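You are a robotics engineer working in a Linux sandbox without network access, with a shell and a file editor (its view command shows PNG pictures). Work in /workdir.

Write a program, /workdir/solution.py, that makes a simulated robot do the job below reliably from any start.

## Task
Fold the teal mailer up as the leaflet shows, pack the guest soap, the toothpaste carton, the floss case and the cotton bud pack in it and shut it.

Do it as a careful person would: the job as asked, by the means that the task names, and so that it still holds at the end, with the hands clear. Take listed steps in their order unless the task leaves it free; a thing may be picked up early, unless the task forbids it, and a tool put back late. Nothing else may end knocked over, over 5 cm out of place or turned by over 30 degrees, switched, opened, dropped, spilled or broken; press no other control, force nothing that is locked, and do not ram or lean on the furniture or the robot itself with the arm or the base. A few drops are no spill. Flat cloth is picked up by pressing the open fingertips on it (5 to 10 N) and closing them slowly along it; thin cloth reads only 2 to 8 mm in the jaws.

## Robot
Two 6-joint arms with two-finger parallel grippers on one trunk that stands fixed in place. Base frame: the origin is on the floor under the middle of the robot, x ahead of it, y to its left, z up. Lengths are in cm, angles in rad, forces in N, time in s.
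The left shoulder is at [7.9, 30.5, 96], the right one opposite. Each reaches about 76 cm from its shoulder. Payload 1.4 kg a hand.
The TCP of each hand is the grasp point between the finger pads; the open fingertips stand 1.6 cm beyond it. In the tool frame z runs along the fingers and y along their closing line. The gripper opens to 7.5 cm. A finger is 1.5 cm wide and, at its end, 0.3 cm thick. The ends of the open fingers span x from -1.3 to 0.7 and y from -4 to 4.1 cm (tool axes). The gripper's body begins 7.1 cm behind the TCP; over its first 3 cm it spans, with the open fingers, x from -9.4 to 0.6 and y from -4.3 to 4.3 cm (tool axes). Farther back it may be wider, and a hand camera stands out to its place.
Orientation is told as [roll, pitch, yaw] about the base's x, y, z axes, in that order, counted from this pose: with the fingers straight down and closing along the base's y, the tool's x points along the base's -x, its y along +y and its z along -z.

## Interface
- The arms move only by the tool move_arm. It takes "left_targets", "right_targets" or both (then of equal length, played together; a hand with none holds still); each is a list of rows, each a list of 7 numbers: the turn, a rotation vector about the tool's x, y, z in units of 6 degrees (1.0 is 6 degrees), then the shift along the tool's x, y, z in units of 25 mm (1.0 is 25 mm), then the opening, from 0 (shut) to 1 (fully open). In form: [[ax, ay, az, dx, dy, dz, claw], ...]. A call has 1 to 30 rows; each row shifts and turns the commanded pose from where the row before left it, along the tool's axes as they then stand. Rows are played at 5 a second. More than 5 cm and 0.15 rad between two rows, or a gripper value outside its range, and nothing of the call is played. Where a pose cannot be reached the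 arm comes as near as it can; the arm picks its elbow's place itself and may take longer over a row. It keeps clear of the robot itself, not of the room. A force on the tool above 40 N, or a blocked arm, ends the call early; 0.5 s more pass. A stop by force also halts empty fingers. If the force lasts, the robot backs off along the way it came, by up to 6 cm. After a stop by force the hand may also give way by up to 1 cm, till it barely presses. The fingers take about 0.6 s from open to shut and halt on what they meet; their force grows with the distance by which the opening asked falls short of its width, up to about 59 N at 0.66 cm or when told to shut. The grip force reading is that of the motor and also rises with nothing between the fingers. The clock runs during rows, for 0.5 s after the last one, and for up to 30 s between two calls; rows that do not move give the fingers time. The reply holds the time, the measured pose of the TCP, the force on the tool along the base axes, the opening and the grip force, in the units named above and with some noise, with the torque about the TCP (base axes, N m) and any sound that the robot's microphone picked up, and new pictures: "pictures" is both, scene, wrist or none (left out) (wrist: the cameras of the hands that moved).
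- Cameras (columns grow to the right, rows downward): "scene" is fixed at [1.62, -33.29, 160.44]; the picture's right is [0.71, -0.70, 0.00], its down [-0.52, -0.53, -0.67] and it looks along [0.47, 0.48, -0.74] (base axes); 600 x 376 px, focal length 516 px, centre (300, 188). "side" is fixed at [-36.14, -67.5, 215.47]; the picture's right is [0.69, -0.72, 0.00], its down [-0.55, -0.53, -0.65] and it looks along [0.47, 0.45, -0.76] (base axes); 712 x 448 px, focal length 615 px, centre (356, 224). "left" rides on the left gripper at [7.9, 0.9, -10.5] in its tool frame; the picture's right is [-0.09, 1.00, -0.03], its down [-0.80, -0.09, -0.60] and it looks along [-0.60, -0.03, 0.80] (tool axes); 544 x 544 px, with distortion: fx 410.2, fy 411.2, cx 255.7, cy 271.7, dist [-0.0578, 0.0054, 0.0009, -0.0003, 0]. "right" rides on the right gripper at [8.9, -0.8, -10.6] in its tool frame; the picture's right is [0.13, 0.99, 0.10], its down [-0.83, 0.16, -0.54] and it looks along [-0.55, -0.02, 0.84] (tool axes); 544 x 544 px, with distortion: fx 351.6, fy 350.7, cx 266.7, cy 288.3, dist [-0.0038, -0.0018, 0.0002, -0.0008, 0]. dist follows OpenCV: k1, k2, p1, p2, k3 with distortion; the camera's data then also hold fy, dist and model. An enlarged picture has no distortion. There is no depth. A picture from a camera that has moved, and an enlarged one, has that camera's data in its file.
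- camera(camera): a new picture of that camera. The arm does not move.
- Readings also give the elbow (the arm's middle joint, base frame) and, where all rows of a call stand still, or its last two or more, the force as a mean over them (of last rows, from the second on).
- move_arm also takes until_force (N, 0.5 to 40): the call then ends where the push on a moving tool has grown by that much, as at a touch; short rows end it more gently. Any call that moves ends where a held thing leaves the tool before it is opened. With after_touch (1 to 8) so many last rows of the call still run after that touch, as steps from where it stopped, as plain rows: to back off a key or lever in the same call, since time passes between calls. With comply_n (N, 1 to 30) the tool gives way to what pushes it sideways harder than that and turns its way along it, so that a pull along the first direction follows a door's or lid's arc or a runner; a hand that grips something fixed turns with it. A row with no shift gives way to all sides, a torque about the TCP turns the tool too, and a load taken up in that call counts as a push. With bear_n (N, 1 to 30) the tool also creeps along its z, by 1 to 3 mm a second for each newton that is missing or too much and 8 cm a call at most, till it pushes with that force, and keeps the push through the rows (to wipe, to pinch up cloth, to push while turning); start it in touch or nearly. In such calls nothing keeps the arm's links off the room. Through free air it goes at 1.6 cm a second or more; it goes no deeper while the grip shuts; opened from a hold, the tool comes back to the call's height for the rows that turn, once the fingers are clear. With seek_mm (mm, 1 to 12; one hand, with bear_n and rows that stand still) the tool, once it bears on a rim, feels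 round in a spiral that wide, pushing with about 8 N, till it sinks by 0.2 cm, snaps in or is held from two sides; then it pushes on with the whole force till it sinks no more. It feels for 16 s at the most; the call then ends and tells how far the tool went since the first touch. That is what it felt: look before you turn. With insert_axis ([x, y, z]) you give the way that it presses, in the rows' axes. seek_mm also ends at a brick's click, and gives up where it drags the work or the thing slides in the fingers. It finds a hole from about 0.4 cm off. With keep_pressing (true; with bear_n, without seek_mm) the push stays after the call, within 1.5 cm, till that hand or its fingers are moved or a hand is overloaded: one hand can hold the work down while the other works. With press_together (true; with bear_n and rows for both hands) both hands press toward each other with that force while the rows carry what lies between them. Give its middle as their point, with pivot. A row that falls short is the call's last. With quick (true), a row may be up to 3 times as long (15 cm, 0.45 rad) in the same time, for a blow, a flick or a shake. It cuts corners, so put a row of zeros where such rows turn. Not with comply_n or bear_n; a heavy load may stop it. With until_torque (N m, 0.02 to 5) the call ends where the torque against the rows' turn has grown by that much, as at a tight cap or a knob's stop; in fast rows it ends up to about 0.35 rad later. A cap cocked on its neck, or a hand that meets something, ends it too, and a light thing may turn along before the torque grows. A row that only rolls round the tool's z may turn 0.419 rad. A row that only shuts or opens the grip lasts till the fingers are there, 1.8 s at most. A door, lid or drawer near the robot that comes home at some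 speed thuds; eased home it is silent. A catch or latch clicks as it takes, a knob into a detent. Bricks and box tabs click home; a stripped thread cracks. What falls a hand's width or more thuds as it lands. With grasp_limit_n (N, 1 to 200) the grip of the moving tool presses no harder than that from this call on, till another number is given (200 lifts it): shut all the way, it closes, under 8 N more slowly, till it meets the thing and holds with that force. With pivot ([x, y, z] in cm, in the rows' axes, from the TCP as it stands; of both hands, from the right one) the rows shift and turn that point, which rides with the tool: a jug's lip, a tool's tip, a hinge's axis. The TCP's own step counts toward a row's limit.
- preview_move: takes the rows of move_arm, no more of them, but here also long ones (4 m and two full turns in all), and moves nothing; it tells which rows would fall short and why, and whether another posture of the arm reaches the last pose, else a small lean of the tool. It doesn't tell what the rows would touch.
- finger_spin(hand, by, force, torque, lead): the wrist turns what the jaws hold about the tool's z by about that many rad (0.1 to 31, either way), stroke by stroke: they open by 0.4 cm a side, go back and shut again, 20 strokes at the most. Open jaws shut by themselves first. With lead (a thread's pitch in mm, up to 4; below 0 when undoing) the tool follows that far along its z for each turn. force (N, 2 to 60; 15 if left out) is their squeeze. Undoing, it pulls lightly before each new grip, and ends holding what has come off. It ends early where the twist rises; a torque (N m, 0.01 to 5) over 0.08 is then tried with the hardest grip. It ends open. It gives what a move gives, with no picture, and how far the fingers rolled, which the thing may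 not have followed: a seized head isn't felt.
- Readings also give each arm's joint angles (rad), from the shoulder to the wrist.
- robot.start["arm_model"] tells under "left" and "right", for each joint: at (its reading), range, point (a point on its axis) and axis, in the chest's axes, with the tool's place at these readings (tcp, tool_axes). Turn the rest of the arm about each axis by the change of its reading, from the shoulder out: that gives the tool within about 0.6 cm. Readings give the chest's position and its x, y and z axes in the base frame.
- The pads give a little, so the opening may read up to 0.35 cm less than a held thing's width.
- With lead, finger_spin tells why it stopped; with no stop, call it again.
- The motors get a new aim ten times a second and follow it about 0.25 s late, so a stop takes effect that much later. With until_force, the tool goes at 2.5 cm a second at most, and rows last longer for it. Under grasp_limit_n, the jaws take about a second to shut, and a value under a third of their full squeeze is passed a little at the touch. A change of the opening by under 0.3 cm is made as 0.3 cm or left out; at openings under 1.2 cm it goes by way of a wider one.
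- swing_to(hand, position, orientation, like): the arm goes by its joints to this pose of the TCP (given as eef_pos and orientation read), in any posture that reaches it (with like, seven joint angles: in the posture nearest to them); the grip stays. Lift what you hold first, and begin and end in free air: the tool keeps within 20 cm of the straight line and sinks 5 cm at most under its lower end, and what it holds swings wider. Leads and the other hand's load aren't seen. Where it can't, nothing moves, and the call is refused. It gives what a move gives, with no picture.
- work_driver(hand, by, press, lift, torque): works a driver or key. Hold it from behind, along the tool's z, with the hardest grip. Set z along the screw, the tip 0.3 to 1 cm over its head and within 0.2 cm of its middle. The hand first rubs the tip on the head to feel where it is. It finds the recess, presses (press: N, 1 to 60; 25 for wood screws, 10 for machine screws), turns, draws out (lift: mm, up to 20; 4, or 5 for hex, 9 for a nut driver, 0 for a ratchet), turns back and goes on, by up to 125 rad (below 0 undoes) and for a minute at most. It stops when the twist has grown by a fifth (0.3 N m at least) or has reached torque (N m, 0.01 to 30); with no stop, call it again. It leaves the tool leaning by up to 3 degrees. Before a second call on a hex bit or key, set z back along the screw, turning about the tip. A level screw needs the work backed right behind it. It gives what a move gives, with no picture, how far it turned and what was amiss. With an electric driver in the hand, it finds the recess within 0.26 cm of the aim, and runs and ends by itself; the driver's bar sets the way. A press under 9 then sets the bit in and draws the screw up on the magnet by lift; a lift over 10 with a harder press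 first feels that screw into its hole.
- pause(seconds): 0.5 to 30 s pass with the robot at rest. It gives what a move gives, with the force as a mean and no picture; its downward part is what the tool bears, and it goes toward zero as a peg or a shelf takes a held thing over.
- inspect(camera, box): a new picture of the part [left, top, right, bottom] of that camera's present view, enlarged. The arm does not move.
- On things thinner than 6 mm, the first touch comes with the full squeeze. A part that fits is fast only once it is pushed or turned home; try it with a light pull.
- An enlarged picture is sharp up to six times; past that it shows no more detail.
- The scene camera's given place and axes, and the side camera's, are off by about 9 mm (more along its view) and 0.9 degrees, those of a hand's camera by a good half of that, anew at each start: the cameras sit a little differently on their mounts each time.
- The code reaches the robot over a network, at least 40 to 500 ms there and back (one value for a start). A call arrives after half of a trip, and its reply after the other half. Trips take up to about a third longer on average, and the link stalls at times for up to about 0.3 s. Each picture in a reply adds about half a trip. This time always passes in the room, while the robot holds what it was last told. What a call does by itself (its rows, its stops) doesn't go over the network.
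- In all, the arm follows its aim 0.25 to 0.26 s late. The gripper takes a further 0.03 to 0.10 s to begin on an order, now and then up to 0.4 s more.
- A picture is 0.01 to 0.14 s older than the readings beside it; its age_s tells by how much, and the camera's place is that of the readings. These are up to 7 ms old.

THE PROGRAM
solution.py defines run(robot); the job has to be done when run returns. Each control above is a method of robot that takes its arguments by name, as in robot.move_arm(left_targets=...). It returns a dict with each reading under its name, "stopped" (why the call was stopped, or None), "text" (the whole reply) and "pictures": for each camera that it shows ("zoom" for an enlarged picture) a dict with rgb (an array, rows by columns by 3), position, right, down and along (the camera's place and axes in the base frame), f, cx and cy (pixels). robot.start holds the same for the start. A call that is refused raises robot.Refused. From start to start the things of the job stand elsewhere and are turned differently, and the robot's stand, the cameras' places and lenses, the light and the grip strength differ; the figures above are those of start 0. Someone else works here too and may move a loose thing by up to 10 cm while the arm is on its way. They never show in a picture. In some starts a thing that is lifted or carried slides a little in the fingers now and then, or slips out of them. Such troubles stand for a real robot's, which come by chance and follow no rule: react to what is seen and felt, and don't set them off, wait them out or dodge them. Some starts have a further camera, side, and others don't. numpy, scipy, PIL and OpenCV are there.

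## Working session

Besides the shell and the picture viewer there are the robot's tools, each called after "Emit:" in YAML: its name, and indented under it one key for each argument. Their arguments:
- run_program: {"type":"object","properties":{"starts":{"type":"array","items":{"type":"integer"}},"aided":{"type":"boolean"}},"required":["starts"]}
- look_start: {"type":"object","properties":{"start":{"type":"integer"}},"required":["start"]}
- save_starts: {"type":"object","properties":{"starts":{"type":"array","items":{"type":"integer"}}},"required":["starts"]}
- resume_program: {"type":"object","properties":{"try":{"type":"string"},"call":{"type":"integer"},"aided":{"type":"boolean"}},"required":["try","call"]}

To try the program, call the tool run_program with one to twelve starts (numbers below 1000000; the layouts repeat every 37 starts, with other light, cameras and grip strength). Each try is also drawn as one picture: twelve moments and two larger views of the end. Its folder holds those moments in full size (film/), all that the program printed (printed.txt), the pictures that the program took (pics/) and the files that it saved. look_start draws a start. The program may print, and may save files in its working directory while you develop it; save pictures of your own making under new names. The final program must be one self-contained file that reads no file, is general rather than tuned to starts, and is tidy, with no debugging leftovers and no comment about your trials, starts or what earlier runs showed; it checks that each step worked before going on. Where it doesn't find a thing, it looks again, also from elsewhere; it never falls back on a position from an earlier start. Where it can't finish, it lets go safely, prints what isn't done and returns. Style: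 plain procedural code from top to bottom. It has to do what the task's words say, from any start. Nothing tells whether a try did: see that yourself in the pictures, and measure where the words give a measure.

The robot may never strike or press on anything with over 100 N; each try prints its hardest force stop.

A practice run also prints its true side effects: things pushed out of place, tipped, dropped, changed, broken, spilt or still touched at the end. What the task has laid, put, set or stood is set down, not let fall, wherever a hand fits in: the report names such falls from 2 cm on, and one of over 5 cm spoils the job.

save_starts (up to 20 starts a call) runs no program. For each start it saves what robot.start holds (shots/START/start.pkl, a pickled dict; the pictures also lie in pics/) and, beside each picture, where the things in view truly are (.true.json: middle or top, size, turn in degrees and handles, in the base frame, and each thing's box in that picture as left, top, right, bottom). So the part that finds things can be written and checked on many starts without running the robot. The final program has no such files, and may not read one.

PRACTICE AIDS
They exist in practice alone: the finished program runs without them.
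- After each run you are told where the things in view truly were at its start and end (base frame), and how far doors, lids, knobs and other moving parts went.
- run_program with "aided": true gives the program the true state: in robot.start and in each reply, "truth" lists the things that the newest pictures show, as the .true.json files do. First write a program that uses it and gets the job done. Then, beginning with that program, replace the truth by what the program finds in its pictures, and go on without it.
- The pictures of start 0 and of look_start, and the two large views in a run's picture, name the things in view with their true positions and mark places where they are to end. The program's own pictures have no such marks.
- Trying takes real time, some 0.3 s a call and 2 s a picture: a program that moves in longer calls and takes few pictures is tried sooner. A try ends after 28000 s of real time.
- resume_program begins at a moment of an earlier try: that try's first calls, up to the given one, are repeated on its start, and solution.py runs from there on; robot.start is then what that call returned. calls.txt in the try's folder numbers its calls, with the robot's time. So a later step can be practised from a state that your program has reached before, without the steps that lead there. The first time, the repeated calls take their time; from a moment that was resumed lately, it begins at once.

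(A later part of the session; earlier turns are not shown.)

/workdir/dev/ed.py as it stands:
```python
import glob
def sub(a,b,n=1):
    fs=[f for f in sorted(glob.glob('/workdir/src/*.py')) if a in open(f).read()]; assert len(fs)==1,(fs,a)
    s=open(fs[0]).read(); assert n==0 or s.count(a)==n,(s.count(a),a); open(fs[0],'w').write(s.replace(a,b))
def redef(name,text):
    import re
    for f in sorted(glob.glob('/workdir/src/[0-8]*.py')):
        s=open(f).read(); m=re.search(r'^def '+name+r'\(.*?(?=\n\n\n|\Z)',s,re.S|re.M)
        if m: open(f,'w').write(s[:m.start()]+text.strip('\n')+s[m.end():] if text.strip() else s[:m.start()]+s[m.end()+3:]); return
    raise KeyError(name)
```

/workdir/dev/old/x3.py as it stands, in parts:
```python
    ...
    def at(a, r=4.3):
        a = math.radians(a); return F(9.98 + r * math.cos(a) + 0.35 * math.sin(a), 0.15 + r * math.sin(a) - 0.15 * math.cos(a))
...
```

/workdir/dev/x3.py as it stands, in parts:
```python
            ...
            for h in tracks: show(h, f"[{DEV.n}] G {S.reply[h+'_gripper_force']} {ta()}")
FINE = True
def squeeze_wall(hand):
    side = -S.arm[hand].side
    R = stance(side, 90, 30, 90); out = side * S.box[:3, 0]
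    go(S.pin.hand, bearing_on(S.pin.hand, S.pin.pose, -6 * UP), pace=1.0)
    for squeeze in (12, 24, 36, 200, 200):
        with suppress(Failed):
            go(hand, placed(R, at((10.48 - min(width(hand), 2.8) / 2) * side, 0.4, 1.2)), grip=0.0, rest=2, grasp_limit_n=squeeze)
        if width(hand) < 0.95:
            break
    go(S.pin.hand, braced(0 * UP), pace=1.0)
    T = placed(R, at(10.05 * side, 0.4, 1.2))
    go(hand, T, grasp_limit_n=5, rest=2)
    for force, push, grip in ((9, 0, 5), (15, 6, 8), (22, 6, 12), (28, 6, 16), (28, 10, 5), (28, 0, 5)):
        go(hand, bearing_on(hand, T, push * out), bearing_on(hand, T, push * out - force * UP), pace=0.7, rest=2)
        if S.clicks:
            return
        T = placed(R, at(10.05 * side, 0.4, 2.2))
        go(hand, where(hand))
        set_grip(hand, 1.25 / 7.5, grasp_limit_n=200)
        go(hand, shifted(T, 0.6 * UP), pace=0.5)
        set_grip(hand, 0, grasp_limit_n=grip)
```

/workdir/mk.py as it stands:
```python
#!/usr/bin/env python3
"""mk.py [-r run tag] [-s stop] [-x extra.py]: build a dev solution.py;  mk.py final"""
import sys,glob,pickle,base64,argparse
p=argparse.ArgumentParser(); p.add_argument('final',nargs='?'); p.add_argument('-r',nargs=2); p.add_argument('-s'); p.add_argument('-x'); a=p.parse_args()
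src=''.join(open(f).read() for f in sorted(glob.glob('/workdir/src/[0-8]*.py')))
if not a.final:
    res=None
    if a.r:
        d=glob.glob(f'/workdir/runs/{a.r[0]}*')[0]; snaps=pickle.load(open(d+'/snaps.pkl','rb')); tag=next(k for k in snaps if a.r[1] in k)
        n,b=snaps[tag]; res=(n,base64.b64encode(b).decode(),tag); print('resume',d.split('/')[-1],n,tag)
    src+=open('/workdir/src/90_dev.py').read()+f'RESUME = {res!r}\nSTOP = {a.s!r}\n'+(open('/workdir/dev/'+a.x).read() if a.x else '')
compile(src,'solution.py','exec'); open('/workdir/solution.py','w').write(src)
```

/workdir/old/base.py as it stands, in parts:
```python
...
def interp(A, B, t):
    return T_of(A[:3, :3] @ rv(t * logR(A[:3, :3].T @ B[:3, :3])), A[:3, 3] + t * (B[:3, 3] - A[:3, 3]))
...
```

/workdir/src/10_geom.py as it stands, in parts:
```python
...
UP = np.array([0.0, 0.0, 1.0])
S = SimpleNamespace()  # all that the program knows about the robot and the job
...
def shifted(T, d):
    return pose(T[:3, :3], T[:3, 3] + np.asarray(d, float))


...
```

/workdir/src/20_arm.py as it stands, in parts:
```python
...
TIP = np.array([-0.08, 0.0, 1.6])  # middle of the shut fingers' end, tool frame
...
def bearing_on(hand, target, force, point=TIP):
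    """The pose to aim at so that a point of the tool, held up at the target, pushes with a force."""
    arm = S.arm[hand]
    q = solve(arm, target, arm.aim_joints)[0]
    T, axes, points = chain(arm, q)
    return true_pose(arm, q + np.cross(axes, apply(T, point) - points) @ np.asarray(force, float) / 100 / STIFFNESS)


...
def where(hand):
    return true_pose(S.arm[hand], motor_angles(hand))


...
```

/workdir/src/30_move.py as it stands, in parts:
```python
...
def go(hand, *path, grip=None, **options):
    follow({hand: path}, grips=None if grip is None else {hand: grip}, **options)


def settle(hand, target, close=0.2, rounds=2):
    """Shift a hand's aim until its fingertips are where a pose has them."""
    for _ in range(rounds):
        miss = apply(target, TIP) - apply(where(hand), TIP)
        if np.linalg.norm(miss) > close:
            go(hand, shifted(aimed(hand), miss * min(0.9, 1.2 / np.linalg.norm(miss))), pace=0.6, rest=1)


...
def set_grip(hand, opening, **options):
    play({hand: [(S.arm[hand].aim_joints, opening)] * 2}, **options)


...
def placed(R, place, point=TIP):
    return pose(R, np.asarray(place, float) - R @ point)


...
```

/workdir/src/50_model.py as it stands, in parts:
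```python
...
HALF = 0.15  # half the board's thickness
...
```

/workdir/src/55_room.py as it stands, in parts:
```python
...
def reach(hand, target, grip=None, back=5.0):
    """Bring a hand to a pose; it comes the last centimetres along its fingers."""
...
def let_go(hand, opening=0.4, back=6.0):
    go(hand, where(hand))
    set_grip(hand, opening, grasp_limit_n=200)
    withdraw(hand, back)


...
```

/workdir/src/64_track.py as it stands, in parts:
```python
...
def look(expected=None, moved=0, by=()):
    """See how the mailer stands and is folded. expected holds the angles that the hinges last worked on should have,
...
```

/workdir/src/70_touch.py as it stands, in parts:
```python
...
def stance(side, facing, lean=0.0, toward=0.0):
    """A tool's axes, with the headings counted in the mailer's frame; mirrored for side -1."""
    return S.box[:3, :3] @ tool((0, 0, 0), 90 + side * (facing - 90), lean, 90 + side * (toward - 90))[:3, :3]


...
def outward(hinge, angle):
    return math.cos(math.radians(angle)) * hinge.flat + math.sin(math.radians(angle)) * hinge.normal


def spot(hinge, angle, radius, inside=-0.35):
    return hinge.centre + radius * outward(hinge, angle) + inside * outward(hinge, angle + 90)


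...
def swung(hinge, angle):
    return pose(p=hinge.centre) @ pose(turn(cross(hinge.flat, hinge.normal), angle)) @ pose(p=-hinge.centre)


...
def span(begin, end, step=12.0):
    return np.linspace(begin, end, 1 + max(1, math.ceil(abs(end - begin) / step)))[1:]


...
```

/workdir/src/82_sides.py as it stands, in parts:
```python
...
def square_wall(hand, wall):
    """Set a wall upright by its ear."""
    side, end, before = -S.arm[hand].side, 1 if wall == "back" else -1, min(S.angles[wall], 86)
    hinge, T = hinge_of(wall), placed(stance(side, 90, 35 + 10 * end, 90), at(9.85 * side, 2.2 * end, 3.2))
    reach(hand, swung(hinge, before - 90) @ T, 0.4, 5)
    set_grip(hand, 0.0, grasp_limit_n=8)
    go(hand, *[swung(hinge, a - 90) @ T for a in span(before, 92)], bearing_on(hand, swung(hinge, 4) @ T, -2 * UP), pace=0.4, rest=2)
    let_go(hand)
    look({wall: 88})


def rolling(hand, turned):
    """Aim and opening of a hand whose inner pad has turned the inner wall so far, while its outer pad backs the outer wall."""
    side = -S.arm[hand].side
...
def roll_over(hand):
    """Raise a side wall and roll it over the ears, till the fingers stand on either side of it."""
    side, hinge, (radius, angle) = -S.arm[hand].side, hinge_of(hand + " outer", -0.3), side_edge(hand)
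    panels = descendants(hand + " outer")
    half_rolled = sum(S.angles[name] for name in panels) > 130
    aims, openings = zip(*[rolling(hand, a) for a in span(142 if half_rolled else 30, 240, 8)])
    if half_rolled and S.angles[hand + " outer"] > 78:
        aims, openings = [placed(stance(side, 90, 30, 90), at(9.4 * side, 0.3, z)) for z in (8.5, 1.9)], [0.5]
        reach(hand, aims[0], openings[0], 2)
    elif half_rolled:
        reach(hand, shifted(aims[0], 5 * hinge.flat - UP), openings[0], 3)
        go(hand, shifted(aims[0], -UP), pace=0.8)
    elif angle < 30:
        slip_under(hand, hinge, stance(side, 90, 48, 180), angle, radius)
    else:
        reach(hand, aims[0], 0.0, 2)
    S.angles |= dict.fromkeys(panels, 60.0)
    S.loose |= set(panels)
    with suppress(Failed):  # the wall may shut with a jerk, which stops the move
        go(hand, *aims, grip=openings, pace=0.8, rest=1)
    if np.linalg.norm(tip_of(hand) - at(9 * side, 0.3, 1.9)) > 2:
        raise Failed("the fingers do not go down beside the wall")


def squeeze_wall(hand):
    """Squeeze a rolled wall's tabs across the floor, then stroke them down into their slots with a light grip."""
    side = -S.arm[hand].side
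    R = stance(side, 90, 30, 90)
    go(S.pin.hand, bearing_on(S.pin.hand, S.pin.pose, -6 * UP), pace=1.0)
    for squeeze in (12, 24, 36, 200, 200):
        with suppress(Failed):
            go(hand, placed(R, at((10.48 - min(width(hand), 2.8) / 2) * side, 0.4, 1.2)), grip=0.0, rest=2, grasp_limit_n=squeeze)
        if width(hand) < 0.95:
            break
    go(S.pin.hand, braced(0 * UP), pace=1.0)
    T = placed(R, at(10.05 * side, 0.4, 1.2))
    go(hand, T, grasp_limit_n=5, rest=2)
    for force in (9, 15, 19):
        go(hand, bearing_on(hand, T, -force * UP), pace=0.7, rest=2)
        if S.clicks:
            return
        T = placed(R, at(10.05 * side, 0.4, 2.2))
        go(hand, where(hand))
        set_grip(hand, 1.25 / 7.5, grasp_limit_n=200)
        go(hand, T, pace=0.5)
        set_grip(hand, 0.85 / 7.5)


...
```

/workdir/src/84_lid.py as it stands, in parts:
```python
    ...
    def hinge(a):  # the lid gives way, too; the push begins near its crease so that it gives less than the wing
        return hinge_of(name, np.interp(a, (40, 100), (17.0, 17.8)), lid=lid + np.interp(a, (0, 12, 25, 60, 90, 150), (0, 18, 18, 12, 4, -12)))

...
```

```bash
cd /workdir && python - <<'E'
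exec(open('/workdir/dev/ed.py').read())
sub("""pace=0.4, rest=2)
    let_go(hand)
    look({wall: 88})""","""pace=0.4, rest=2)
    if wall == "front":  # with its ear down on the floor it leans in, where the side's rim would catch on it
        T = swung(hinge, -3.5) @ where(hand)
        go(hand, T, pace=0.4)
        settle(hand, T, 0.12, 4)
    let_go(hand)
    look({wall: 88})""")
sub("""    aims, openings = zip(*[rolling(hand, a) for a in span(142 if half_rolled else 30, 240, 8)])
    if half_rolled and S.angles[hand + " outer"] > 78:
        aims, openings = [placed(stance(side, 90, 30, 90), at(9.4 * side, 0.3, z)) for z in (8.5, 1.9)], [0.5]
        reach(hand, aims[0], openings[0], 2)
    elif half_rolled:
        reach(hand, shifted(aims[0], 5 * hinge.flat - UP), openings[0], 3)
        go(hand, shifted(aims[0], -UP), pace=0.8)
""","""    aims, openings = zip(*[rolling(hand, a) for a in span(202 if half_rolled else 30, 240, 8)])
    if half_rolled:
        R, outer, pad = rolling(hand, 100)[0][:3, :3], S.angles[hand + " outer"], TIP - (0, 3.75 * side, 0)
        reach(hand, placed(R, spot(hinge, outer, 5, -0.9), pad), 1.0, 3)
        go(hand, *[bearing_on(hand, placed(R, spot(hinge, a, 5, -HALF), pad), 2 * outward(hinge, a + 90), pad) for a in span(outer, 90)], pace=0.8)
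""")
E
sed -i 's/^FINE = True/FINE = False/' dev/x3.py && ./mk.py -r 087_start85 'lock the left side#2' -s 'lift the right' -x x3.py
```

```text
resume 087_start85 483 lock the left side#2
```

Emit:
resume_program:
  try: "087_start85"
  call: 483
  aided: true

```text
start 85: the program ran to its end; ended at 1211 s after 40 calls; force stops 0; side effects: kit box is still touched; picture: runs/089_start85/film.png
truly, at the start (base frame, cm): teal mailer middle [40.8, 15.2, 74.6], turned -96.0 degrees; guest soap middle [52.3, -12.4, 75.4], turned 160.0 degrees; teal mailer inside top [41.2, 15.1, 74.7], turned -96.0 degrees; toothpaste carton middle [52.0, 52.0, 75.4], turned 142.0 degrees; floss case middle [30.3, -14.5, 75.3], turned 41.0 degrees; cotton bud pack middle [31.4, 42.5, 75.3], turned -15.0 degrees; teal mailer right front ear middle [30.6, 3.6, 74.6], turned to -0.0 degrees (shut 90.0, open 0.0); teal mailer right outer wall middle [39.3, 1.9, 74.6], turned to -0.0 degrees (shut 90.0, open 0.0); teal mailer left front ear middle [33.4, 28.7, 74.6], turned to -0.0 degrees (shut 90.0, open 0.0); teal mailer right wall top middle [38.9, -1.5, 74.6], turned to 0.0 degrees (shut 90.0, open 0.0); teal mailer right inner wall middle [38.5, -4.8, 74.6], turned to 0.0 degrees (shut 90.0, open 0.0); teal mailer front wall middle [31.9, 16.2, 74.6], turned to 0.0 degrees (shut 90.0, open 0.0); teal mailer left wall top middle [42.7, 31.9, 74.6], turned to -0.0 degrees (shut 90.0, open 0.0); teal mailer left inner wall middle [43.0, 35.2, 74.6], turned to -0.0 degrees (shut 90.0, open 0.0); teal mailer left outer wall middle [42.3, 28.5, 74.6], turned to -0.0 degrees (shut 90.0, open 0.0); teal mailer right back ear middle [48.1, 1.7, 74.6], turned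 to -0.0 degrees (shut 90.0, open 0.0)
truly, at the end (base frame, cm): teal mailer middle [40.4, -0.2, 74.6], turned -90.0 degrees; guest soap middle [52.4, -41.0, 75.4], turned 179.0 degrees; teal mailer inside top [40.8, -0.2, 74.7], turned -90.0 degrees; toothpaste carton middle [52.0, 52.0, 75.4], turned 142.0 degrees; floss case middle [40.7, -40.9, 75.3], turned 1.0 degrees; cotton bud pack middle [31.4, 42.5, 75.3], turned -15.0 degrees; teal mailer left wall top middle [40.5, 9.8, 80.7], turned to 93.1 degrees (shut 90.0, open 0.0); teal mailer right front ear middle [37.2, -10.1, 77.4], turned to 92.5 degrees (shut 90.0, open 0.0); teal mailer right back ear middle [43.8, -10.1, 77.6], turned to 93.4 degrees (shut 90.0, open 0.0); teal mailer left inner wall middle [40.5, 9.4, 77.6], turned to 86.2 degrees (shut 90.0, open 0.0); teal mailer left outer wall middle [40.5, 10.1, 77.7], turned to 89.6 degrees (shut 90.0, open 0.0); teal mailer front wall middle [34.6, -0.2, 77.6], turned to 91.1 degrees (shut 90.0, open 0.0); teal mailer left front ear middle [37.2, 9.8, 77.4], turned to 89.5 degrees (shut 90.0, open 0.0); teal mailer left back ear middle [43.9, 9.8, 77.6], turned to 89.5 degrees (shut 90.0, open 0.0); teal mailer right outer wall middle [40.4, -13.6, 74.6], turned to 0.0 degrees (shut 90.0, open 0.0); teal mailer back wall middle [46.4, -0.2, 77.6], turned to 87.9 degrees (shut 90.0, open 0.0)
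truly, parts that move: teal mailer right front ear turns from 90 (shut) to 0 (open) degrees: -0 at the start, -0 to 92.7 on the way, 92.5 at the end; teal mailer right outer wall turns from 90 (shut) to 0 (open) degrees: -0 at the start, -0 to -0 on the way, 0 at the end; teal mailer left front ear turns from 90 (shut) to 0 (open) degrees: -0 at the start, -0 to 94.1 on the way, 89.5 at the end; teal mailer right wall top turns from 90 (shut) to 0 (open) degrees: 0 at the start, 0 to 0.1 on the way, 0.1 at the end; teal mailer right inner wall turns from 90 (shut) to 0 (open) degrees: 0 at the start, 0 to 0 on the way, -0 at the end; teal mailer front wall turns from 90 (shut) to 0 (open) degrees: 0 at the start, 0 to 92.3 on the way, 91.1 at the end; teal mailer left wall top turns from 90 (shut) to 0 (open) degrees: -0 at the start, -0.2 to 94.2 on the way, 93.1 at the end; teal mailer left inner wall turns from 90 (shut) to 0 (open) degrees: -0 at the start, -0 to 112.2 on the way, 86.2 at the end
calls 523 pics 6 real 197 retries []
```

```bash
cd /workdir && cut -c1-200 runs/089_start85/log.txt | sed 's/ l tip/ tip/; s/  */ /g'
```

```text
 look[484-486] lescsi q0.53 at 41.9,0.1,-89 moved -0.0,0.0,-0 err 0.2,-0.1,1 
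== lock the left side#1: call 486 t=1123.3
 [487] G 0.1 lout=51.7 lrim=42.9 linn=66.3 f=91.2 b=86.1 lfro=89.3 lbac=89.1 tip [-13.98 -0.97 8.16] lag [-0.05 -0.22 -0.06] F [ 0.28 -1.5 0.4 ] w 7.47
 [488] G 0.0 lout=51.7 lrim=42.9 linn=66.3 f=91.2 b=86.1 lfro=89.3 lbac=89.1 tip [-11.83 -0.49 6.24] lag [-0.12 -0.17 -0.02] F [-0.11 -1.1 0.5 ] w 7.47
 [489] G 0.6 lout=90.4 lrim=42.9 linn=66.3 f=91.2 b=86.1 lfro=90.1 lbac=90.1 tip [-8.15 -0.8 7.57] lag [-0.78 -0.35 -0.86] F [-1.9 0.22 -1. ] w 7.5
 [490] G 0.1 lout=87.7 lrim=58.4 linn=94.1 f=91.2 b=86.1 lfro=89.4 lbac=89.5 tip [-8.91 -0.13 1.42] lag [-0.21 -0.37 -0.09] F [-1.41 -0.58 0.2 ] w 3.65
 [491] G 34.8 lout=87.7 lrim=58.4 linn=94.0 f=91.2 b=86.1 lfro=89.4 lbac=89.5 r tip [ 4.86 -0.26 0.67] lag [-1.64 2.44 2.52] F [ 1.97 -2.63 9.9 ] w 0.0
 [492] G 1.7 lout=90.3 lrim=63.0 linn=103.8 f=91.2 b=86.0 lfro=89.8 lbac=89.8 tip [-9.46 -0.06 1.17] lag [-0.38 -0.46 -0.03] F [-0.6 0.01 3. ] w 2.27
 [493] G 33.3 lout=90.4 lrim=68.8 linn=111.2 f=91.1 b=86.0 lfro=89.9 lbac=89.9 tip [-10.03 -0.02 1.08] lag [-0.68 -0.42 -0.12] F [-1.1 -0.09 1.7 ] w 0.88
 [494] G 34.6 lout=90.4 lrim=68.8 linn=111.3 f=91.1 b=86.0 lfro=89.9 lbac=89.9 r tip [ 5.07 -0.31 0.56] lag [-3.84 5.72 4.99] F [ 1.59 -0.72 16.6 ] w 0.0
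 [495] G 31.8 lout=90.2 lrim=67.8 linn=112.2 f=91.1 b=86.0 lfro=89.7 lbac=89.7 tip [-10.26 0.1 1.08] lag [-0.21 -0.3 -0.13] F [-1.02 -1.19 2.8 ] w 0.85
 [496] G 31.8 lout=90.2 lrim=67.8 linn=112.2 f=91.1 b=86.0 lfro=89.7 lbac=89.7 tip [-10.31 -0.01 0.99] lag [1.51 2.82 2.43] F [-2.12 -1.87 8.8 ] w 0.85
 [497] G 32.4 lout=90.2 lrim=67.8 linn=112.2 f=91.1 b=86.0 lfro=89.7 lbac=89.7 tip [-10.15 0.06 1.09] lag [0.16 0.06 0.1 ] F [-0.31 -0.6 2.5 ] w 0.85
 [498] G 0.1 lout=89.9 lrim=67.5 linn=110.2 f=91.1 b=86.0 lfro=89.6 lbac=89.7 tip [-10.13 0.08 1.04] lag [0.19 0.08 0.05] F [0.31 1.1 0.5 ] w 1.27
 [499] G 0.5 lout=89.8 lrim=66.2 linn=109.9 f=91.1 b=86.0 lfro=89.6 lbac=89.7 tip [-10.09 -0.13 2.02] lag [-0.04 -0.53 -0.78] F [ 1.61 0.88 -2. ] w 1.27
 [500] G 34.6 lout=90.1 lrim=69.5 linn=110.6 f=91.1 b=86.0 lfro=89.7 lbac=89.7 tip [-10.16 -0.15 2.09] lag [-0.1 -0.55 -0.71] F [-0.18 1.5 -0.6 ] w 0.85
 [501] G 34.2 lout=90.0 lrim=69.7 linn=110.4 f=91.1 b=86.0 lfro=89.6 lbac=89.6 tip [-10.74 -0.36 1.82] lag [6.33 6.01 4.05] F [ 4.49 -1.16 15.8 ] w 0.85
 [502] G 34.0 lout=90.0 lrim=69.6 linn=110.5 f=91.1 b=86.0 lfro=89.6 lbac=89.6 tip [-10.22 -0.15 2.08] lag [0.52 0.21 0.27] F [ 0.09 -0.5 4.1 ] w 0.85
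 [503] G 0.7 lout=89.8 lrim=69.1 linn=108.7 f=91.1 b=86.0 lfro=89.6 lbac=89.6 tip [-10.23 -0.15 2.07] lag [0.51 0.21 0.26] F [0.61 0.59 1.5 ] w 1.27
 [504] G 0.7 lout=89.7 lrim=68.6 linn=107.3 f=91.1 b=86.0 lfro=89.6 lbac=89.6 tip [-9.98 -0.17 2.14] lag [ 0.07 -0.57 -0.66] F [-0.02 -1.4 0.4 ] w 1.27
 [505] G 19.9 lout=90.2 lrim=69.6 linn=110.4 f=91.1 b=86.0 lfro=89.8 lbac=89.8 tip [-10.26 -0.09 2.18] lag [-0.2 -0.49 -0.62] F [-1.2 0.22 -0.1 ] w 0.88
 [506] G 20.5 lout=90.0 lrim=71.3 linn=108.8 f=91.1 b=86.0 lfro=89.6 lbac=89.6 tip [-10.98 -0.66 1.62] lag [7.49 8.41 5.02] F [ 5.1 -0.16 22.6 ] w 0.9
 [507] G 20.3 lout=90.0 lrim=71.7 linn=108.4 f=91.1 b=86.0 lfro=89.6 lbac=89.6 tip [-10.21 -0.2 2.12] lag [0.78 0.46 0.5 ] F [ 1.1 -0.11 3.7 ] w 0.9
 [508] G 0.8 lout=89.9 lrim=71.3 linn=108.7 f=91.1 b=86.0 lfro=89.6 lbac=89.6 tip [-10.4 -0.4 1.89] lag [0.58 0.26 0.26] F [0.91 0.59 1.2 ] w 1.3
 [509] G 0.0 lout=89.9 lrim=70.3 linn=108.6 f=91.1 b=86.0 lfro=89.6 lbac=89.6 tip [-10.13 -0.07 2.27] lag [-0.08 -0.47 -0.53] F [-0.2 -0.1 0.1] w 1.3
 [510] G 18.3 lout=90.3 lrim=71.3 linn=108.8 f=91.1 b=86.0 lfro=89.8 lbac=89.8 tip [-10.2 -0.08 2.26] lag [-0.14 -0.48 -0.55] F [ 0.09 -0.4 -0.4 ] w 0.9
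 ~~ 511 click, click
 [511] G 18.5 lout=89.7 lrim=80.3 linn=100.1 f=91.1 b=86.6 lfro=89.5 lbac=89.5 tip [-11.15 -0.81 1.27] lag [ 8.54 10.62 5.43] F [ 6.7 -0.08 25.7 ] w 0.9
 look[515-518] lesisc q0.50 at 42.0,0.0,-90 moved 0.1,0.2,-0 err 0.3,-0.2,0 Louter=90 Lrim=99 Linner=88/100
== lift the right side#1: call 523 t=1210.8
```

```bash
cd /workdir && python - <<'E'
exec(open('/workdir/dev/ed.py').read())
sub("""    for force in (9, 15, 19):
""","""    for force in (9, 15, 21, 28, 30, 30):
""")
sub("""        go(hand, T, pace=0.5)
        set_grip(hand, 0.85 / 7.5)""","""        go(hand, shifted(T, 0.4 * UP), pace=0.5)
        set_grip(hand, np.interp(force, (15, 30), (0.85, 0.75)) / 7.5)""")
s=open('dev/x3.py').read(); open('dev/x3.py','w').write(s[:s.index('def squeeze_wall')])
E
./mk.py -r 087_start85 'lock the left side#2' -s 'lift the right' -x x3.py
```

```text
resume 087_start85 483 lock the left side#2
```

Emit:
resume_program:
  try: "087_start85"
  call: 483
  aided: true

```text
start 85: the program ran to its end; ended at 1337 s after 102 calls; force stops 0; side effects: kit box is still touched; picture: runs/090_start85/film.png
truly, at the start (base frame, cm): teal mailer middle [40.8, 15.2, 74.6], turned -96.0 degrees; guest soap middle [52.3, -12.4, 75.4], turned 160.0 degrees; teal mailer inside top [41.2, 15.1, 74.7], turned -96.0 degrees; toothpaste carton middle [52.0, 52.0, 75.4], turned 142.0 degrees; floss case middle [30.3, -14.5, 75.3], turned 41.0 degrees; cotton bud pack middle [31.4, 42.5, 75.3], turned -15.0 degrees; teal mailer right front ear middle [30.6, 3.6, 74.6], turned to -0.0 degrees (shut 90.0, open 0.0); teal mailer right outer wall middle [39.3, 1.9, 74.6], turned to -0.0 degrees (shut 90.0, open 0.0); teal mailer left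 front ear middle [33.4, 28.7, 74.6], turned to -0.0 degrees (shut 90.0, open 0.0); teal mailer right wall top middle [38.9, -1.5, 74.6], turned to 0.0 degrees (shut 90.0, open 0.0); teal mailer right inner wall middle [38.5, -4.8, 74.6], turned to 0.0 degrees (shut 90.0, open 0.0); teal mailer front wall middle [31.9, 16.2, 74.6], turned to 0.0 degrees (shut 90.0, open 0.0); teal mailer left wall top middle [42.7, 31.9, 74.6], turned to -0.0 degrees (shut 90.0, open 0.0); teal mailer left inner wall middle [43.0, 35.2, 74.6], turned to -0.0 degrees (shut 90.0, open 0.0); teal mailer left outer wall middle [42.3, 28.5, 74.6], turned to -0.0 degrees (shut 90.0, open 0.0); teal mailer right back ear middle [48.1, 1.7, 74.6], turned to -0.0 degrees (shut 90.0, open 0.0)
truly, at the end (base frame, cm): teal mailer middle [40.6, -0.3, 74.6], turned -90.0 degrees; guest soap middle [52.4, -41.0, 75.4], turned 179.0 degrees; teal mailer inside top [41.0, -0.3, 74.7], turned -90.0 degrees; toothpaste carton middle [52.0, 52.0, 75.4], turned 142.0 degrees; floss case middle [40.7, -40.9, 75.3], turned 1.0 degrees; cotton bud pack middle [31.4, 42.5, 75.3], turned -15.0 degrees; teal mailer left wall top middle [40.7, 9.7, 80.7], turned to 91.4 degrees (shut 90.0, open 0.0); teal mailer right front ear middle [37.3, -10.2, 77.5], turned to 92.4 degrees (shut 90.0, open 0.0); teal mailer right back ear middle [43.9, -10.2, 77.6], turned to 93.3 degrees (shut 90.0, open 0.0); teal mailer front wall middle [34.8, -0.3, 77.6], turned to 90.8 degrees (shut 90.0, open 0.0); teal mailer left inner wall middle [40.7, 9.3, 77.7], turned to 87.9 degrees (shut 90.0, open 0.0); teal mailer left outer wall middle [40.7, 10.0, 77.7], turned to 89.5 degrees (shut 90.0, open 0.0); teal mailer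 left front ear middle [37.5, 9.7, 77.5], turned to 89.5 degrees (shut 90.0, open 0.0); teal mailer right outer wall middle [40.5, -13.7, 74.6], turned to 0.2 degrees (shut 90.0, open 0.0); teal mailer back wall middle [46.6, -0.4, 77.6], turned to 87.9 degrees (shut 90.0, open 0.0); teal mailer left lid wing middle [49.0, 11.0, 86.1], turned to 0.0 degrees (shut 90.0, open 0.0)
truly, parts that move: teal mailer right front ear turns from 90 (shut) to 0 (open) degrees: -0 at the start, -0 to 92.5 on the way, 92.4 at the end; teal mailer right outer wall turns from 90 (shut) to 0 (open) degrees: -0 at the start, -0 to 0.3 on the way, 0.2 at the end; teal mailer left front ear turns from 90 (shut) to 0 (open) degrees: -0 at the start, -0 to 90.2 on the way, 89.5 at the end; teal mailer right wall top turns from 90 (shut) to 0 (open) degrees: 0 at the start, 0 to 0.1 on the way, 0.1 at the end; teal mailer right inner wall turns from 90 (shut) to 0 (open) degrees: 0 at the start, 0 to 0 on the way, -0 at the end; teal mailer front wall turns from 90 (shut) to 0 (open) degrees: 0 at the start, 0 to 91.2 on the way, 90.8 at the end; teal mailer left wall top turns from 90 (shut) to 0 (open) degrees: -0 at the start, -0 to 92.3 on the way, 91.4 at the end; teal mailer left inner wall turns from 90 (shut) to 0 (open) degrees: -0 at the start, -0 to 112.2 on the way, 87.9 at the end
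calls 585 pics 9 real 235 retries ['lock the left side']
```

```bash
cd /workdir && cut -c1-200 runs/090_start85/log.txt | sed 's/ l tip/ tip/; s/  */ /g; s/ f=.* tip/ tip/; s/lout=//' | tail -n +8
```

```text
 [492] G 1.2 90.4 lrim=64.2 linn=106.8 tip [-9.63 -0.11 1.08] lag [-0.55 -0.51 -0.12] F [-2.32 -1.47 2.5 ] w 1.88
 [493] G 26.7 90.3 lrim=68.6 linn=111.4 tip [-10.16 0.01 1.05] lag [-0.62 -0.39 -0.15] F [-0.91 -0.99 3.4 ] w 0.88
 [494] G 34.7 90.3 lrim=68.6 linn=111.5 tip [ 5.06 -0.33 0.56] lag [-3.85 5.7 4.99] F [ 2.38 -1.73 18.6 ] w 0.0
 [495] G 26.0 90.2 lrim=67.8 linn=112.1 tip [-10.25 0.08 1.06] lag [-0.2 -0.32 -0.14] F [-0.21 -0.5 1.9 ] w 0.88
 [496] G 27.0 90.2 lrim=67.8 linn=112.2 tip [-10.28 -0.05 0.94] lag [1.54 2.78 2.37] F [ 0.99 -0.61 12.3 ] w 0.88
 [497] G 27.0 90.2 lrim=67.8 linn=112.2 tip [-10.25 0.06 1.05] lag [0.03 0.11 0.11] F [-1.02 -1.49 3.6 ] w 0.88
 [498] G 0.9 89.9 lrim=67.5 linn=110.6 tip [-10.2 0.06 1.06] lag [0.08 0.11 0.12] F [-0.1 0.2 0.8] w 1.27
 [499] G 1.2 89.8 lrim=66.3 linn=109.7 tip [-10.12 -0.09 1.93] lag [-0.07 -0.49 -0.67] F [ 0.91 0.79 -1.5 ] w 1.3
 [500] G 17.0 90.3 lrim=68.4 linn=111.6 tip [-10.19 -0.1 1.88] lag [-0.14 -0.5 -0.72] F [ 0.6 -0.31 1.3 ] w 0.9
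 [501] G 16.5 90.2 lrim=68.6 linn=111.4 tip [-10.29 -0.38 1.67] lag [2.75 4.67 3.64] F [-0.01 -0.4 14.5 ] w 0.9
 [502] G 16.6 90.2 lrim=68.6 linn=111.4 tip [-10.09 -0.24 1.84] lag [0.21 0.15 0.17] F [ 0.4 -0.21 1.6 ] w 0.9
 [503] G 0.7 89.8 lrim=68.3 linn=107.8 tip [-10.13 -0.13 1.85] lag [0.17 0.25 0.18] F [2.73 2.57 0.4 ] w 1.35
 [504] G 0.9 89.7 lrim=68.0 linn=107.1 tip [-10.05 -0.1 1.95] lag [ 0. -0.5 -0.65] F [1.32 1.28 0.4 ] w 1.4
 [505] G 14.6 90.3 lrim=68.5 linn=111.5 tip [-10.23 -0.15 1.93] lag [-0.18 -0.55 -0.67] F [-0.69 0.91 0.6 ] w 0.9
 !! 506 stopped in row 17 (left hand): the held thing left the tool; the commanded pose is now the measured one []
 [507] G 28.6 90.1 lrim=69.8 linn=110.2 tip [-10.66 -1.2 0.7 ] lag [3.65 6.14 3.94] F [ 0.62 1.49 11.4 ] w 0.88
 [508] G 28.5 90.1 lrim=69.8 linn=110.2 tip [-10.44 -0.86 0.9 ] lag [0.22 0.34 0.2 ] F [ 0.2 -0.2 -0.1] w 0.88
 [509] G 0.4 89.9 lrim=69.2 linn=109.5 tip [-10.43 -0.94 0.93] lag [0.23 0.26 0.23] F [ 0.1 -0.3 -0.5] w 1.27
 [510] G 0.4 89.8 lrim=67.2 linn=109.2 tip [-10.26 -0.64 1.89] lag [-0.21 -1.04 -0.71] F [-0.01 -0.5 -1.7 ] w 1.27
 [511] G 26.5 90.3 lrim=68.8 linn=111.2 tip [-10.36 -0.62 1.91] lag [-0.31 -1.02 -0.7 ] F [ 1.52 1.28 -3.4 ] w 0.88
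 [512] G 25.9 90.2 lrim=68.8 linn=111.2 tip [-10.85 -1.39 1.31] lag [4.97 8.68 5.74] F [ 0.61 0.79 22.8 ] w 0.88
 [513] G 26.2 90.2 lrim=68.8 linn=111.2 tip [-10.34 -0.73 1.87] lag [0.51 0.66 0.56] F [-0.91 -0.59 -2.1 ] w 0.88
 [514] G 0.4 89.9 lrim=68.4 linn=109.6 tip [-10.33 -0.75 1.85] lag [0.52 0.64 0.54] F [ 0.5 0.19 -0.3 ] w 1.27
 [515] G 1.0 89.8 lrim=67.9 linn=108.3 tip [-10.26 -0.61 2.06] lag [-0.21 -1.01 -0.54] F [0.81 0.79 0.4 ] w 1.3
 [516] G 25.4 90.3 lrim=68.5 linn=111.5 tip [-10.34 -0.63 2.06] lag [-0.29 -1.03 -0.54] F [-0.61 -0.59 0.3 ] w 0.88
 [517] G 26.0 90.2 lrim=68.9 linn=111.1 tip [-10.92 -1.49 1.21] lag [5.34 9.37 5.93] F [ 0.3 0.3 25.5] w 0.88
 [518] G 25.5 90.2 lrim=69.1 linn=110.9 tip [-10.35 -0.69 2. ] lag [0.57 0.8 0.79] F [-0.11 -0.6 2.1 ] w 0.88
 [519] G 1.3 89.9 lrim=68.6 linn=109.2 tip [-10.34 -0.7 1.99] lag [0.58 0.79 0.78] F [ 0.8 -0.31 1.1 ] w 1.27
 [520] G 1.2 89.7 lrim=68.4 linn=107.7 tip [-10.25 -0.62 2.05] lag [-0.2 -1.02 -0.55] F [-0.23 -2.5 -1.2 ] w 1.3
 [521] G 25.6 90.3 lrim=68.6 linn=111.4 tip [-10.36 -0.62 2.07] lag [-0.31 -1.02 -0.53] F [ 0.58 -1.41 -1.4 ] w 0.88
 [522] G 25.3 90.1 lrim=69.3 linn=110.8 tip [-10.91 -1.5 1.19] lag [5.35 9.35 5.91] F [ 0.7 -0.01 25.5 ] w 0.88
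 [523] G 25.3 90.0 lrim=69.6 linn=110.4 tip [-10.35 -0.71 2.01] lag [0.56 0.79 0.82] F [-0.6 -0.09 2. ] w 0.88
 [524] G 0.6 89.9 lrim=69.1 linn=108.9 tip [-10.36 -0.73 2. ] lag [0.55 0.77 0.81] F [-0.41 -0.39 -0.2 ] w 1.27
 [525] G 0.5 89.7 lrim=68.8 linn=107.3 tip [-10.21 -0.57 2.15] lag [-0.16 -0.97 -0.45] F [0.8 0.19 0.1 ] w 1.3
 [526] G 25.6 90.3 lrim=68.7 linn=111.3 tip [-10.33 -0.57 2.15] lag [-0.27 -0.98 -0.45] F [0.1 0.1 0.6] w 0.88
 look[530-533] lesisc q0.53 at 42.1,0.1,-90 moved 0.0,0.2,-0 err 0.2,-0.1,0 Louter=51 Lrim=42 Linner=69
== lock the left side#2: call 533 t=1222.2
 [534] G 0.0 51.8 lrim=42.9 linn=67.0 tip [-14.02 -0.95 8.66] lag [-0.09 -0.19 0.42] F [ 1.28 -2.01 1. ] w 7.5
 [535] G 0.1 51.8 lrim=42.9 linn=67.0 tip [-11.93 -0.29 6.69] lag [-0.23 0.02 0.42] F [-0.5 -0.4 0.7] w 7.5
 [536] G 0.0 90.4 lrim=42.9 linn=67.0 tip [-8.19 -0.57 7.98] lag [-0.82 -0.11 -0.44] F [-1.9 0.32 0.4 ] w 7.5
 [537] G 0.4 87.7 lrim=58.7 linn=94.2 tip [-8.96 -0.03 1.85] lag [-0.25 -0.27 0.34] F [ 0.09 -0.6 0.8 ] w 3.62
 [538] G 34.7 87.7 lrim=58.7 linn=94.1 tip [ 4.89 -0.34 0.67] lag [-1.6 2.56 2.51] F [ 1.69 -1.01 8.8 ] w 0.0
 [539] G 0.9 89.8 lrim=62.9 linn=103.9 tip [-9.64 0.15 1.56] lag [-0.56 -0.25 0.36] F [ 0.79 -1.01 1.5 ] w 2.27
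 [540] G 33.4 90.4 lrim=69.3 linn=110.7 tip [-10.07 0.11 1.46] lag [-0.72 -0.29 0.26] F [-4.22 -1.96 4.3 ] w 0.9
 [541] G 34.8 90.4 lrim=69.3 linn=110.8 tip [ 5.11 -0.55 0.49] lag [-3.79 5.67 4.93] F [ 0.29 -1. 13.6 ] w 0.0
 [542] G 32.9 90.3 lrim=68.3 linn=111.7 tip [-10.24 0.23 1.45] lag [-0.19 -0.17 0.25] F [-0.31 -0.6 2. ] w 0.88
 [543] G 33.0 90.3 lrim=68.0 linn=112.0 tip [-10.3 0.1 1.38] lag [1.51 2.96 2.84] F [-0.5 0.1 10.3] w 0.85
 [544] G 32.1 90.3 lrim=68.0 linn=112.0 tip [-10.24 0.21 1.49] lag [0.06 0.11 0.12] F [-0.61 -0.69 0.1 ] w 0.85
 [545] G 0.0 89.9 lrim=67.7 linn=110.3 tip [-10.26 0.21 1.48] lag [0.04 0.11 0.11] F [ 0.8 0.49 -0.3 ] w 1.27
 [546] G 1.2 89.8 lrim=66.3 linn=109.6 tip [-10.1 0.12 2.32] lag [-0.05 -0.28 -0.28] F [ 1.32 2.49 -0.3 ] w 1.27
 [547] G 17.2 90.2 lrim=68.4 linn=111.6 tip [-10.25 0.11 2.3 ] lag [-0.2 -0.29 -0.3 ] F [-0.19 1.7 -1.5 ] w 0.9
 [548] G 16.7 90.2 lrim=68.6 linn=111.4 tip [-10.33 -0.16 2.07] lag [2.69 4.93 4.09] F [ 0.2 0.2 15.3] w 0.9
 [549] G 16.8 90.2 lrim=68.6 linn=111.4 tip [-10.13 0.01 2.25] lag [0.2 0.17 0.18] F [-0.21 -1.7 -1.5 ] w 0.9
 [550] G 0.4 89.8 lrim=68.0 linn=109.0 tip [-10.15 0.06 2.28] lag [0.19 0.22 0.2 ] F [ 0.7 -0.01 0. ] w 1.3
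 [551] G 0.8 89.8 lrim=68.2 linn=108.3 tip [-10.09 0.11 2.39] lag [-0.04 -0.29 -0.21] F [1.2 0.19 0.7 ] w 1.23
 !! 552 stopped in row 2 (left hand): the held thing left the tool; the commanded pose is now the measured one []
 [553] G 51.6 90.1 lrim=68.6 linn=111.4 tip [-10.17 0.13 2.39] lag [-0.12 -0.27 -0.21] F [-0.31 -0.8 -2.8 ] w 0.85
 [554] G 51.2 90.1 lrim=68.4 linn=111.7 tip [-10.34 -0.37 2.04] lag [3.94 7.03 5.34] F [ 0.18 -2.2 21.4 ] w 0.85
 [555] G 50.7 90.1 lrim=68.4 linn=111.7 tip [-10.17 0.09 2.36] lag [0.18 0.46 0.31] F [ 0.19 -1.4 2.7 ] w 0.85
 [556] G 1.1 89.8 lrim=67.8 linn=108.7 tip [-10.03 0.06 2.34] lag [0.32 0.44 0.3 ] F [0.5 0.2 0.3] w 1.25
 [557] G 1.0 89.7 lrim=67.7 linn=108.1 tip [-10.04 0.16 2.4 ] lag [ 0.01 -0.24 -0.2 ] F [-0.5 -0.3 -0.2] w 1.25
 [558] G 19.5 90.1 lrim=68.7 linn=111.3 tip [-10.14 0.13 2.39] lag [-0.09 -0.27 -0.21] F [ 0.2 -0.4 0.5] w 0.88
 [559] G 19.7 89.8 lrim=74.9 linn=105.3 tip [-10.63 -0.73 1.46] lag [5.16 9.43 5.96] F [-0.69 0.91 24.7 ] w 0.9
 [560] G 20.0 89.8 lrim=75.8 linn=104.5 tip [-10.19 0.1 2.26] lag [0.44 0.83 0.8 ] F [-0.02 -2.5 4.4 ] w 0.9
 [561] G 0.7 89.8 lrim=74.7 linn=104.4 tip [-10.26 -0.06 2.16] lag [0.37 0.67 0.7 ] F [1.11 0.79 0.1 ] w 1.3
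 [562] G 0.1 89.7 lrim=74.6 linn=104.4 tip [-10.13 0.18 2.37] lag [-0.07 -0.22 -0.24] F [-0.7 0.31 0.3 ] w 1.3
 [563] G 32.0 90.0 lrim=74.4 linn=105.8 tip [-10.17 0.23 2.38] lag [-0.12 -0.17 -0.22] F [ 0.4 -0.5 -0.1] w 0.88
 [564] G 31.7 89.9 lrim=74.5 linn=105.8 tip [-10.61 -0.69 1.48] lag [ 5.61 10.27 6.27] F [ 0. 0.2 26.7] w 0.88
 [565] G 32.0 89.9 lrim=74.5 linn=105.8 tip [-10.04 0.11 2.37] lag [0.58 0.79 0.89] F [-0.19 0.6 0.3 ] w 0.88
 [566] G 0.1 89.8 lrim=73.6 linn=105.5 tip [-10.16 -0.02 2.12] lag [0.45 0.67 0.64] F [-0.31 -1.1 0.9 ] w 1.27
 [567] G 0.0 89.8 lrim=73.5 linn=105.5 tip [-10.16 0.18 2.27] lag [-0.11 -0.22 -0.33] F [ 0.69 -1.11 -1.6 ] w 1.27
 [568] G 32.9 90.0 lrim=73.5 linn=106.7 tip [-10.15 0.17 2.28] lag [-0.1 -0.23 -0.32] F [-0.3 0.5 0.4] w 0.88
 [569] G 32.1 90.0 lrim=73.9 linn=106.4 tip [-10.62 -0.73 1.38] lag [ 5.6 10.23 6.17] F [-0.81 -0.79 26.8 ] w 0.88
 [570] G 32.8 90.0 lrim=73.9 linn=106.3 tip [-10.04 0.09 2.26] lag [0.58 0.82 0.88] F [0.12 2.1 4.2 ] w 0.88
 [571] G 0.0 89.8 lrim=73.1 linn=105.9 tip [-10.1 0.05 2.22] lag [0.52 0.78 0.83] F [ 0.8 -0.31 0.6 ] w 1.27
 [572] G 0.0 89.8 lrim=73.1 linn=106.0 tip [-10.18 0.16 2.31] lag [-0.13 -0.24 -0.29] F [ 0.2 -0.2 -0.5] w 1.27
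 [573] G 32.0 90.1 lrim=73.1 linn=107.1 tip [-10.13 0.15 2.32] lag [-0.07 -0.25 -0.28] F [-1.31 -1.39 -0.8 ] w 0.88
 look[577-580] lesisc q0.45 at 42.1,-0.1,-90 moved 0.2,0.0,-0 err 0.2,-0.2,0 Louter=90 Lrim=71 Linner=29/107
 ~~ 584 click, click
== lift the right side#1: call 585 t=1337.1
```

```bash
cd /workdir && python - <<'E'
exec(open('/workdir/dev/ed.py').read())
sub("""    for force in (9, 15, 21, 28, 30, 30):
        go(hand, bearing_on(hand, T, -force * UP), pace=0.7, rest=2)
""","""    for force, push in ((9, 0), (15, 3), (22, 8), (27, 12), (27, 12)):  # an outward push puts the friction on the inner wall
        go(hand, bearing_on(hand, T, push * side * S.box[:3, 0] - force * UP), pace=0.7, rest=2)
""")
sub("np.interp(force, (15, 30), (0.85, 0.75)) / 7.5","0.85 / 7.5")
E
./mk.py -r 087_start85 'lock the left side#2' -s 'lift the right' -x x3.py
```

```text
resume 087_start85 483 lock the left side#2
```

Emit:
resume_program:
  try: "087_start85"
  call: 483
  aided: true

```text
start 85: the program ran to its end; ended at 1233 s after 50 calls; force stops 0; side effects: kit box is still touched; picture: runs/091_start85/film.png
truly, at the start (base frame, cm): teal mailer middle [40.8, 15.2, 74.6], turned -96.0 degrees; guest soap middle [52.3, -12.4, 75.4], turned 160.0 degrees; teal mailer inside top [41.2, 15.1, 74.7], turned -96.0 degrees; toothpaste carton middle [52.0, 52.0, 75.4], turned 142.0 degrees; floss case middle [30.3, -14.5, 75.3], turned 41.0 degrees; cotton bud pack middle [31.4, 42.5, 75.3], turned -15.0 degrees; teal mailer right front ear middle [30.6, 3.6, 74.6], turned to -0.0 degrees (shut 90.0, open 0.0); teal mailer right outer wall middle [39.3, 1.9, 74.6], turned to -0.0 degrees (shut 90.0, open 0.0); teal mailer left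 front ear middle [33.4, 28.7, 74.6], turned to -0.0 degrees (shut 90.0, open 0.0); teal mailer right wall top middle [38.9, -1.5, 74.6], turned to 0.0 degrees (shut 90.0, open 0.0); teal mailer right inner wall middle [38.5, -4.8, 74.6], turned to 0.0 degrees (shut 90.0, open 0.0); teal mailer front wall middle [31.9, 16.2, 74.6], turned to 0.0 degrees (shut 90.0, open 0.0); teal mailer left wall top middle [42.7, 31.9, 74.6], turned to -0.0 degrees (shut 90.0, open 0.0); teal mailer left inner wall middle [43.0, 35.2, 74.6], turned to -0.0 degrees (shut 90.0, open 0.0); teal mailer left outer wall middle [42.3, 28.5, 74.6], turned to -0.0 degrees (shut 90.0, open 0.0); teal mailer right back ear middle [48.1, 1.7, 74.6], turned to -0.0 degrees (shut 90.0, open 0.0)
truly, at the end (base frame, cm): teal mailer middle [39.8, 0.7, 74.6], turned -89.0 degrees; guest soap middle [52.4, -41.0, 75.4], turned 179.0 degrees; teal mailer inside top [40.2, 0.7, 74.7], turned -89.0 degrees; toothpaste carton middle [52.0, 52.0, 75.4], turned 142.0 degrees; floss case middle [40.7, -40.9, 75.3], turned 1.0 degrees; cotton bud pack middle [31.4, 42.5, 75.3], turned -15.0 degrees; teal mailer left wall top middle [39.5, 10.7, 80.7], turned to 90.4 degrees (shut 90.0, open 0.0); teal mailer right front ear middle [36.8, -9.4, 77.5], turned to 90.0 degrees (shut 90.0, open 0.0); teal mailer right back ear middle [43.4, -9.1, 77.6], turned to 93.3 degrees (shut 90.0, open 0.0); teal mailer left inner wall middle [39.5, 10.3, 77.7], turned to 89.0 degrees (shut 90.0, open 0.0); teal mailer left outer wall middle [39.5, 11.0, 77.7], turned to 89.5 degrees (shut 90.0, open 0.0); teal mailer front wall middle [33.9, 0.5, 77.6], turned to 90.9 degrees (shut 90.0, open 0.0); teal mailer right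 outer wall middle [40.1, -12.7, 74.6], turned to 0.1 degrees (shut 90.0, open 0.0); teal mailer left front ear middle [36.3, 10.6, 77.5], turned to 89.5 degrees (shut 90.0, open 0.0); teal mailer back wall middle [45.8, 0.8, 77.6], turned to 87.9 degrees (shut 90.0, open 0.0); teal mailer left lid wing middle [47.8, 12.3, 86.1], turned to 0.0 degrees (shut 90.0, open 0.0)
truly, parts that move: teal mailer right front ear turns from 90 (shut) to 0 (open) degrees: -0 at the start, -0 to 92.5 on the way, 90 at the end; teal mailer right outer wall turns from 90 (shut) to 0 (open) degrees: -0 at the start, -0 to 0.3 on the way, 0.1 at the end; teal mailer left front ear turns from 90 (shut) to 0 (open) degrees: -0 at the start, -0 to 90 on the way, 89.5 at the end; teal mailer right wall top turns from 90 (shut) to 0 (open) degrees: 0 at the start, 0 to 0.1 on the way, 0.1 at the end; teal mailer right inner wall turns from 90 (shut) to 0 (open) degrees: 0 at the start, 0 to 0 on the way, -0 at the end; teal mailer front wall turns from 90 (shut) to 0 (open) degrees: 0 at the start, 0 to 91.2 on the way, 90.9 at the end; teal mailer left wall top turns from 90 (shut) to 0 (open) degrees: -0 at the start, -0 to 91.4 on the way, 90.4 at the end; teal mailer left inner wall turns from 90 (shut) to 0 (open) degrees: -0 at the start, -0 to 112.7 on the way, 89 at the end
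calls 533 pics 6 real 120 retries []
```

```bash
cd /workdir && cut -c1-200 runs/091_start85/log.txt | sed 's/ l tip/ tip/; s/  */ /g; s/ b=.* tip/ tip/; s/lout=//' | tail -n +8 | grep -v "w 1.[23]"
```

```text
 [492] G 1.4 90.3 lrim=64.7 linn=106.5 f=91.2 tip [-9.64 -0.07 1.13] lag [-0.55 -0.47 -0.07] F [-0.39 1.1 0.5 ] w 1.85
 [493] G 33.6 90.3 lrim=68.1 linn=111.9 f=91.2 tip [-10.13 -0.01 1.11] lag [-0.57 -0.41 -0.09] F [-1.42 -1.38 3.7 ] w 0.88
 [494] G 34.7 90.3 lrim=68.1 linn=111.9 f=91.2 tip [ 5.03 -0.4 0.55] lag [-3.87 5.63 4.99] F [ 2.07 -2.03 15.9 ] w 0.0
 [495] G 33.4 90.3 lrim=67.5 linn=112.5 f=91.1 tip [-10.25 0.08 1.11] lag [-0.2 -0.32 -0.1 ] F [-0.5 -0.19 2.6 ] w 0.85
 [496] G 33.7 90.1 lrim=67.3 linn=112.7 f=91.1 tip [-10.28 -0.03 1. ] lag [1.54 2.8 2.43] F [-0.93 -2.09 8.7 ] w 0.85
 [497] G 34.0 90.1 lrim=67.3 linn=112.7 f=91.1 tip [-10.26 0.06 1.11] lag [0.02 0.09 0.11] F [-0.34 -3. 2.2 ] w 0.85
 [500] G 16.6 90.3 lrim=68.0 linn=112.0 f=91.1 tip [-10.25 -0.05 1.83] lag [-0.2 -0.45 -0.77] F [ 1.3 -0.02 0.4 ] w 0.9
 [501] G 17.7 90.1 lrim=68.3 linn=111.7 f=91.1 tip [-10.6 -0.34 1.6 ] lag [4.47 5.34 3.77] F [ 2.82 1.16 12.1 ] w 0.9
 [502] G 17.2 90.1 lrim=68.3 linn=111.7 f=91.1 tip [-10.21 -0.12 1.83] lag [0.39 0.22 0.22] F [1.23 2.38 3.6 ] w 0.9
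 !! 505 stopped in row 2 (left hand): the held thing left the tool; the commanded pose is now the measured one []
 [506] G 43.2 90.1 lrim=68.7 linn=111.4 f=91.1 tip [-10.25 -0.04 2.09] lag [-0.2 -0.44 -0.51] F [-0.39 0.81 -3.6 ] w 0.85
 [507] G 43.3 90.0 lrim=69.0 linn=111.0 f=91.1 tip [-11.06 -0.68 1.44] lag [8.69 8.88 4.72] F [ 4.96 -3.46 21.4 ] w 0.85
 [508] G 43.1 90.1 lrim=68.8 linn=111.3 f=91.1 tip [-10.33 -0.13 1.94] lag [0.73 0.54 0.5 ] F [ 0.7 -0.11 1.7 ] w 0.85
 [511] G 18.7 90.2 lrim=68.7 linn=111.3 f=91.1 tip [-10.23 -0.12 2.03] lag [-0.18 -0.52 -0.58] F [ 0.49 -0.81 1.1 ] w 0.9
 [512] G 19.1 89.8 lrim=74.1 linn=106.1 f=91.1 tip [-11.46 -1.07 1.11] lag [11.72 11.4 4.45] F [11.9 -0.35 23.7 ] w 0.9
 [513] G 18.6 90.0 lrim=75.2 linn=105.0 f=91.1 tip [-10.48 -0.41 1.9 ] lag [0.99 0.66 0.79] F [-0.23 -2.4 2.8 ] w 0.9
 [516] G 6.6 90.2 lrim=74.3 linn=105.9 f=91.0 tip [-10.32 -0.11 2.19] lag [-0.27 -0.51 -0.41] F [-0.11 -0.8 0.1 ] w 0.93
 [517] G 8.5 90.1 lrim=77.5 linn=102.8 f=91.0 tip [-12.22 -1.71 0.22] lag [10.97 10.77 3.55] F [10.61 1.07 20. ] w 0.95
 [518] G 6.7 90.3 lrim=76.7 linn=103.6 f=91.0 tip [-11.23 -1.11 0.83] lag [0.99 0.6 0.61] F [-1.11 -1.09 3.8 ] w 0.93
 [521] G 27.8 90.4 lrim=73.9 linn=106.3 f=90.9 tip [-11.01 -0.78 1.6 ] lag [-0.96 -1.18 -1.01] F [-1.41 -0.78 2. ] w 0.9
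 look[525-528] lesisc q0.50 at 41.3,0.9,-88 moved -0.8,-0.6,1 err 0.2,-0.2,1 RbackE=88/93 Louter=89 Lrim=101 Linner=85/106
 ~~ 532 click, click
== lift the right side#1: call 533 t=1232.3
```

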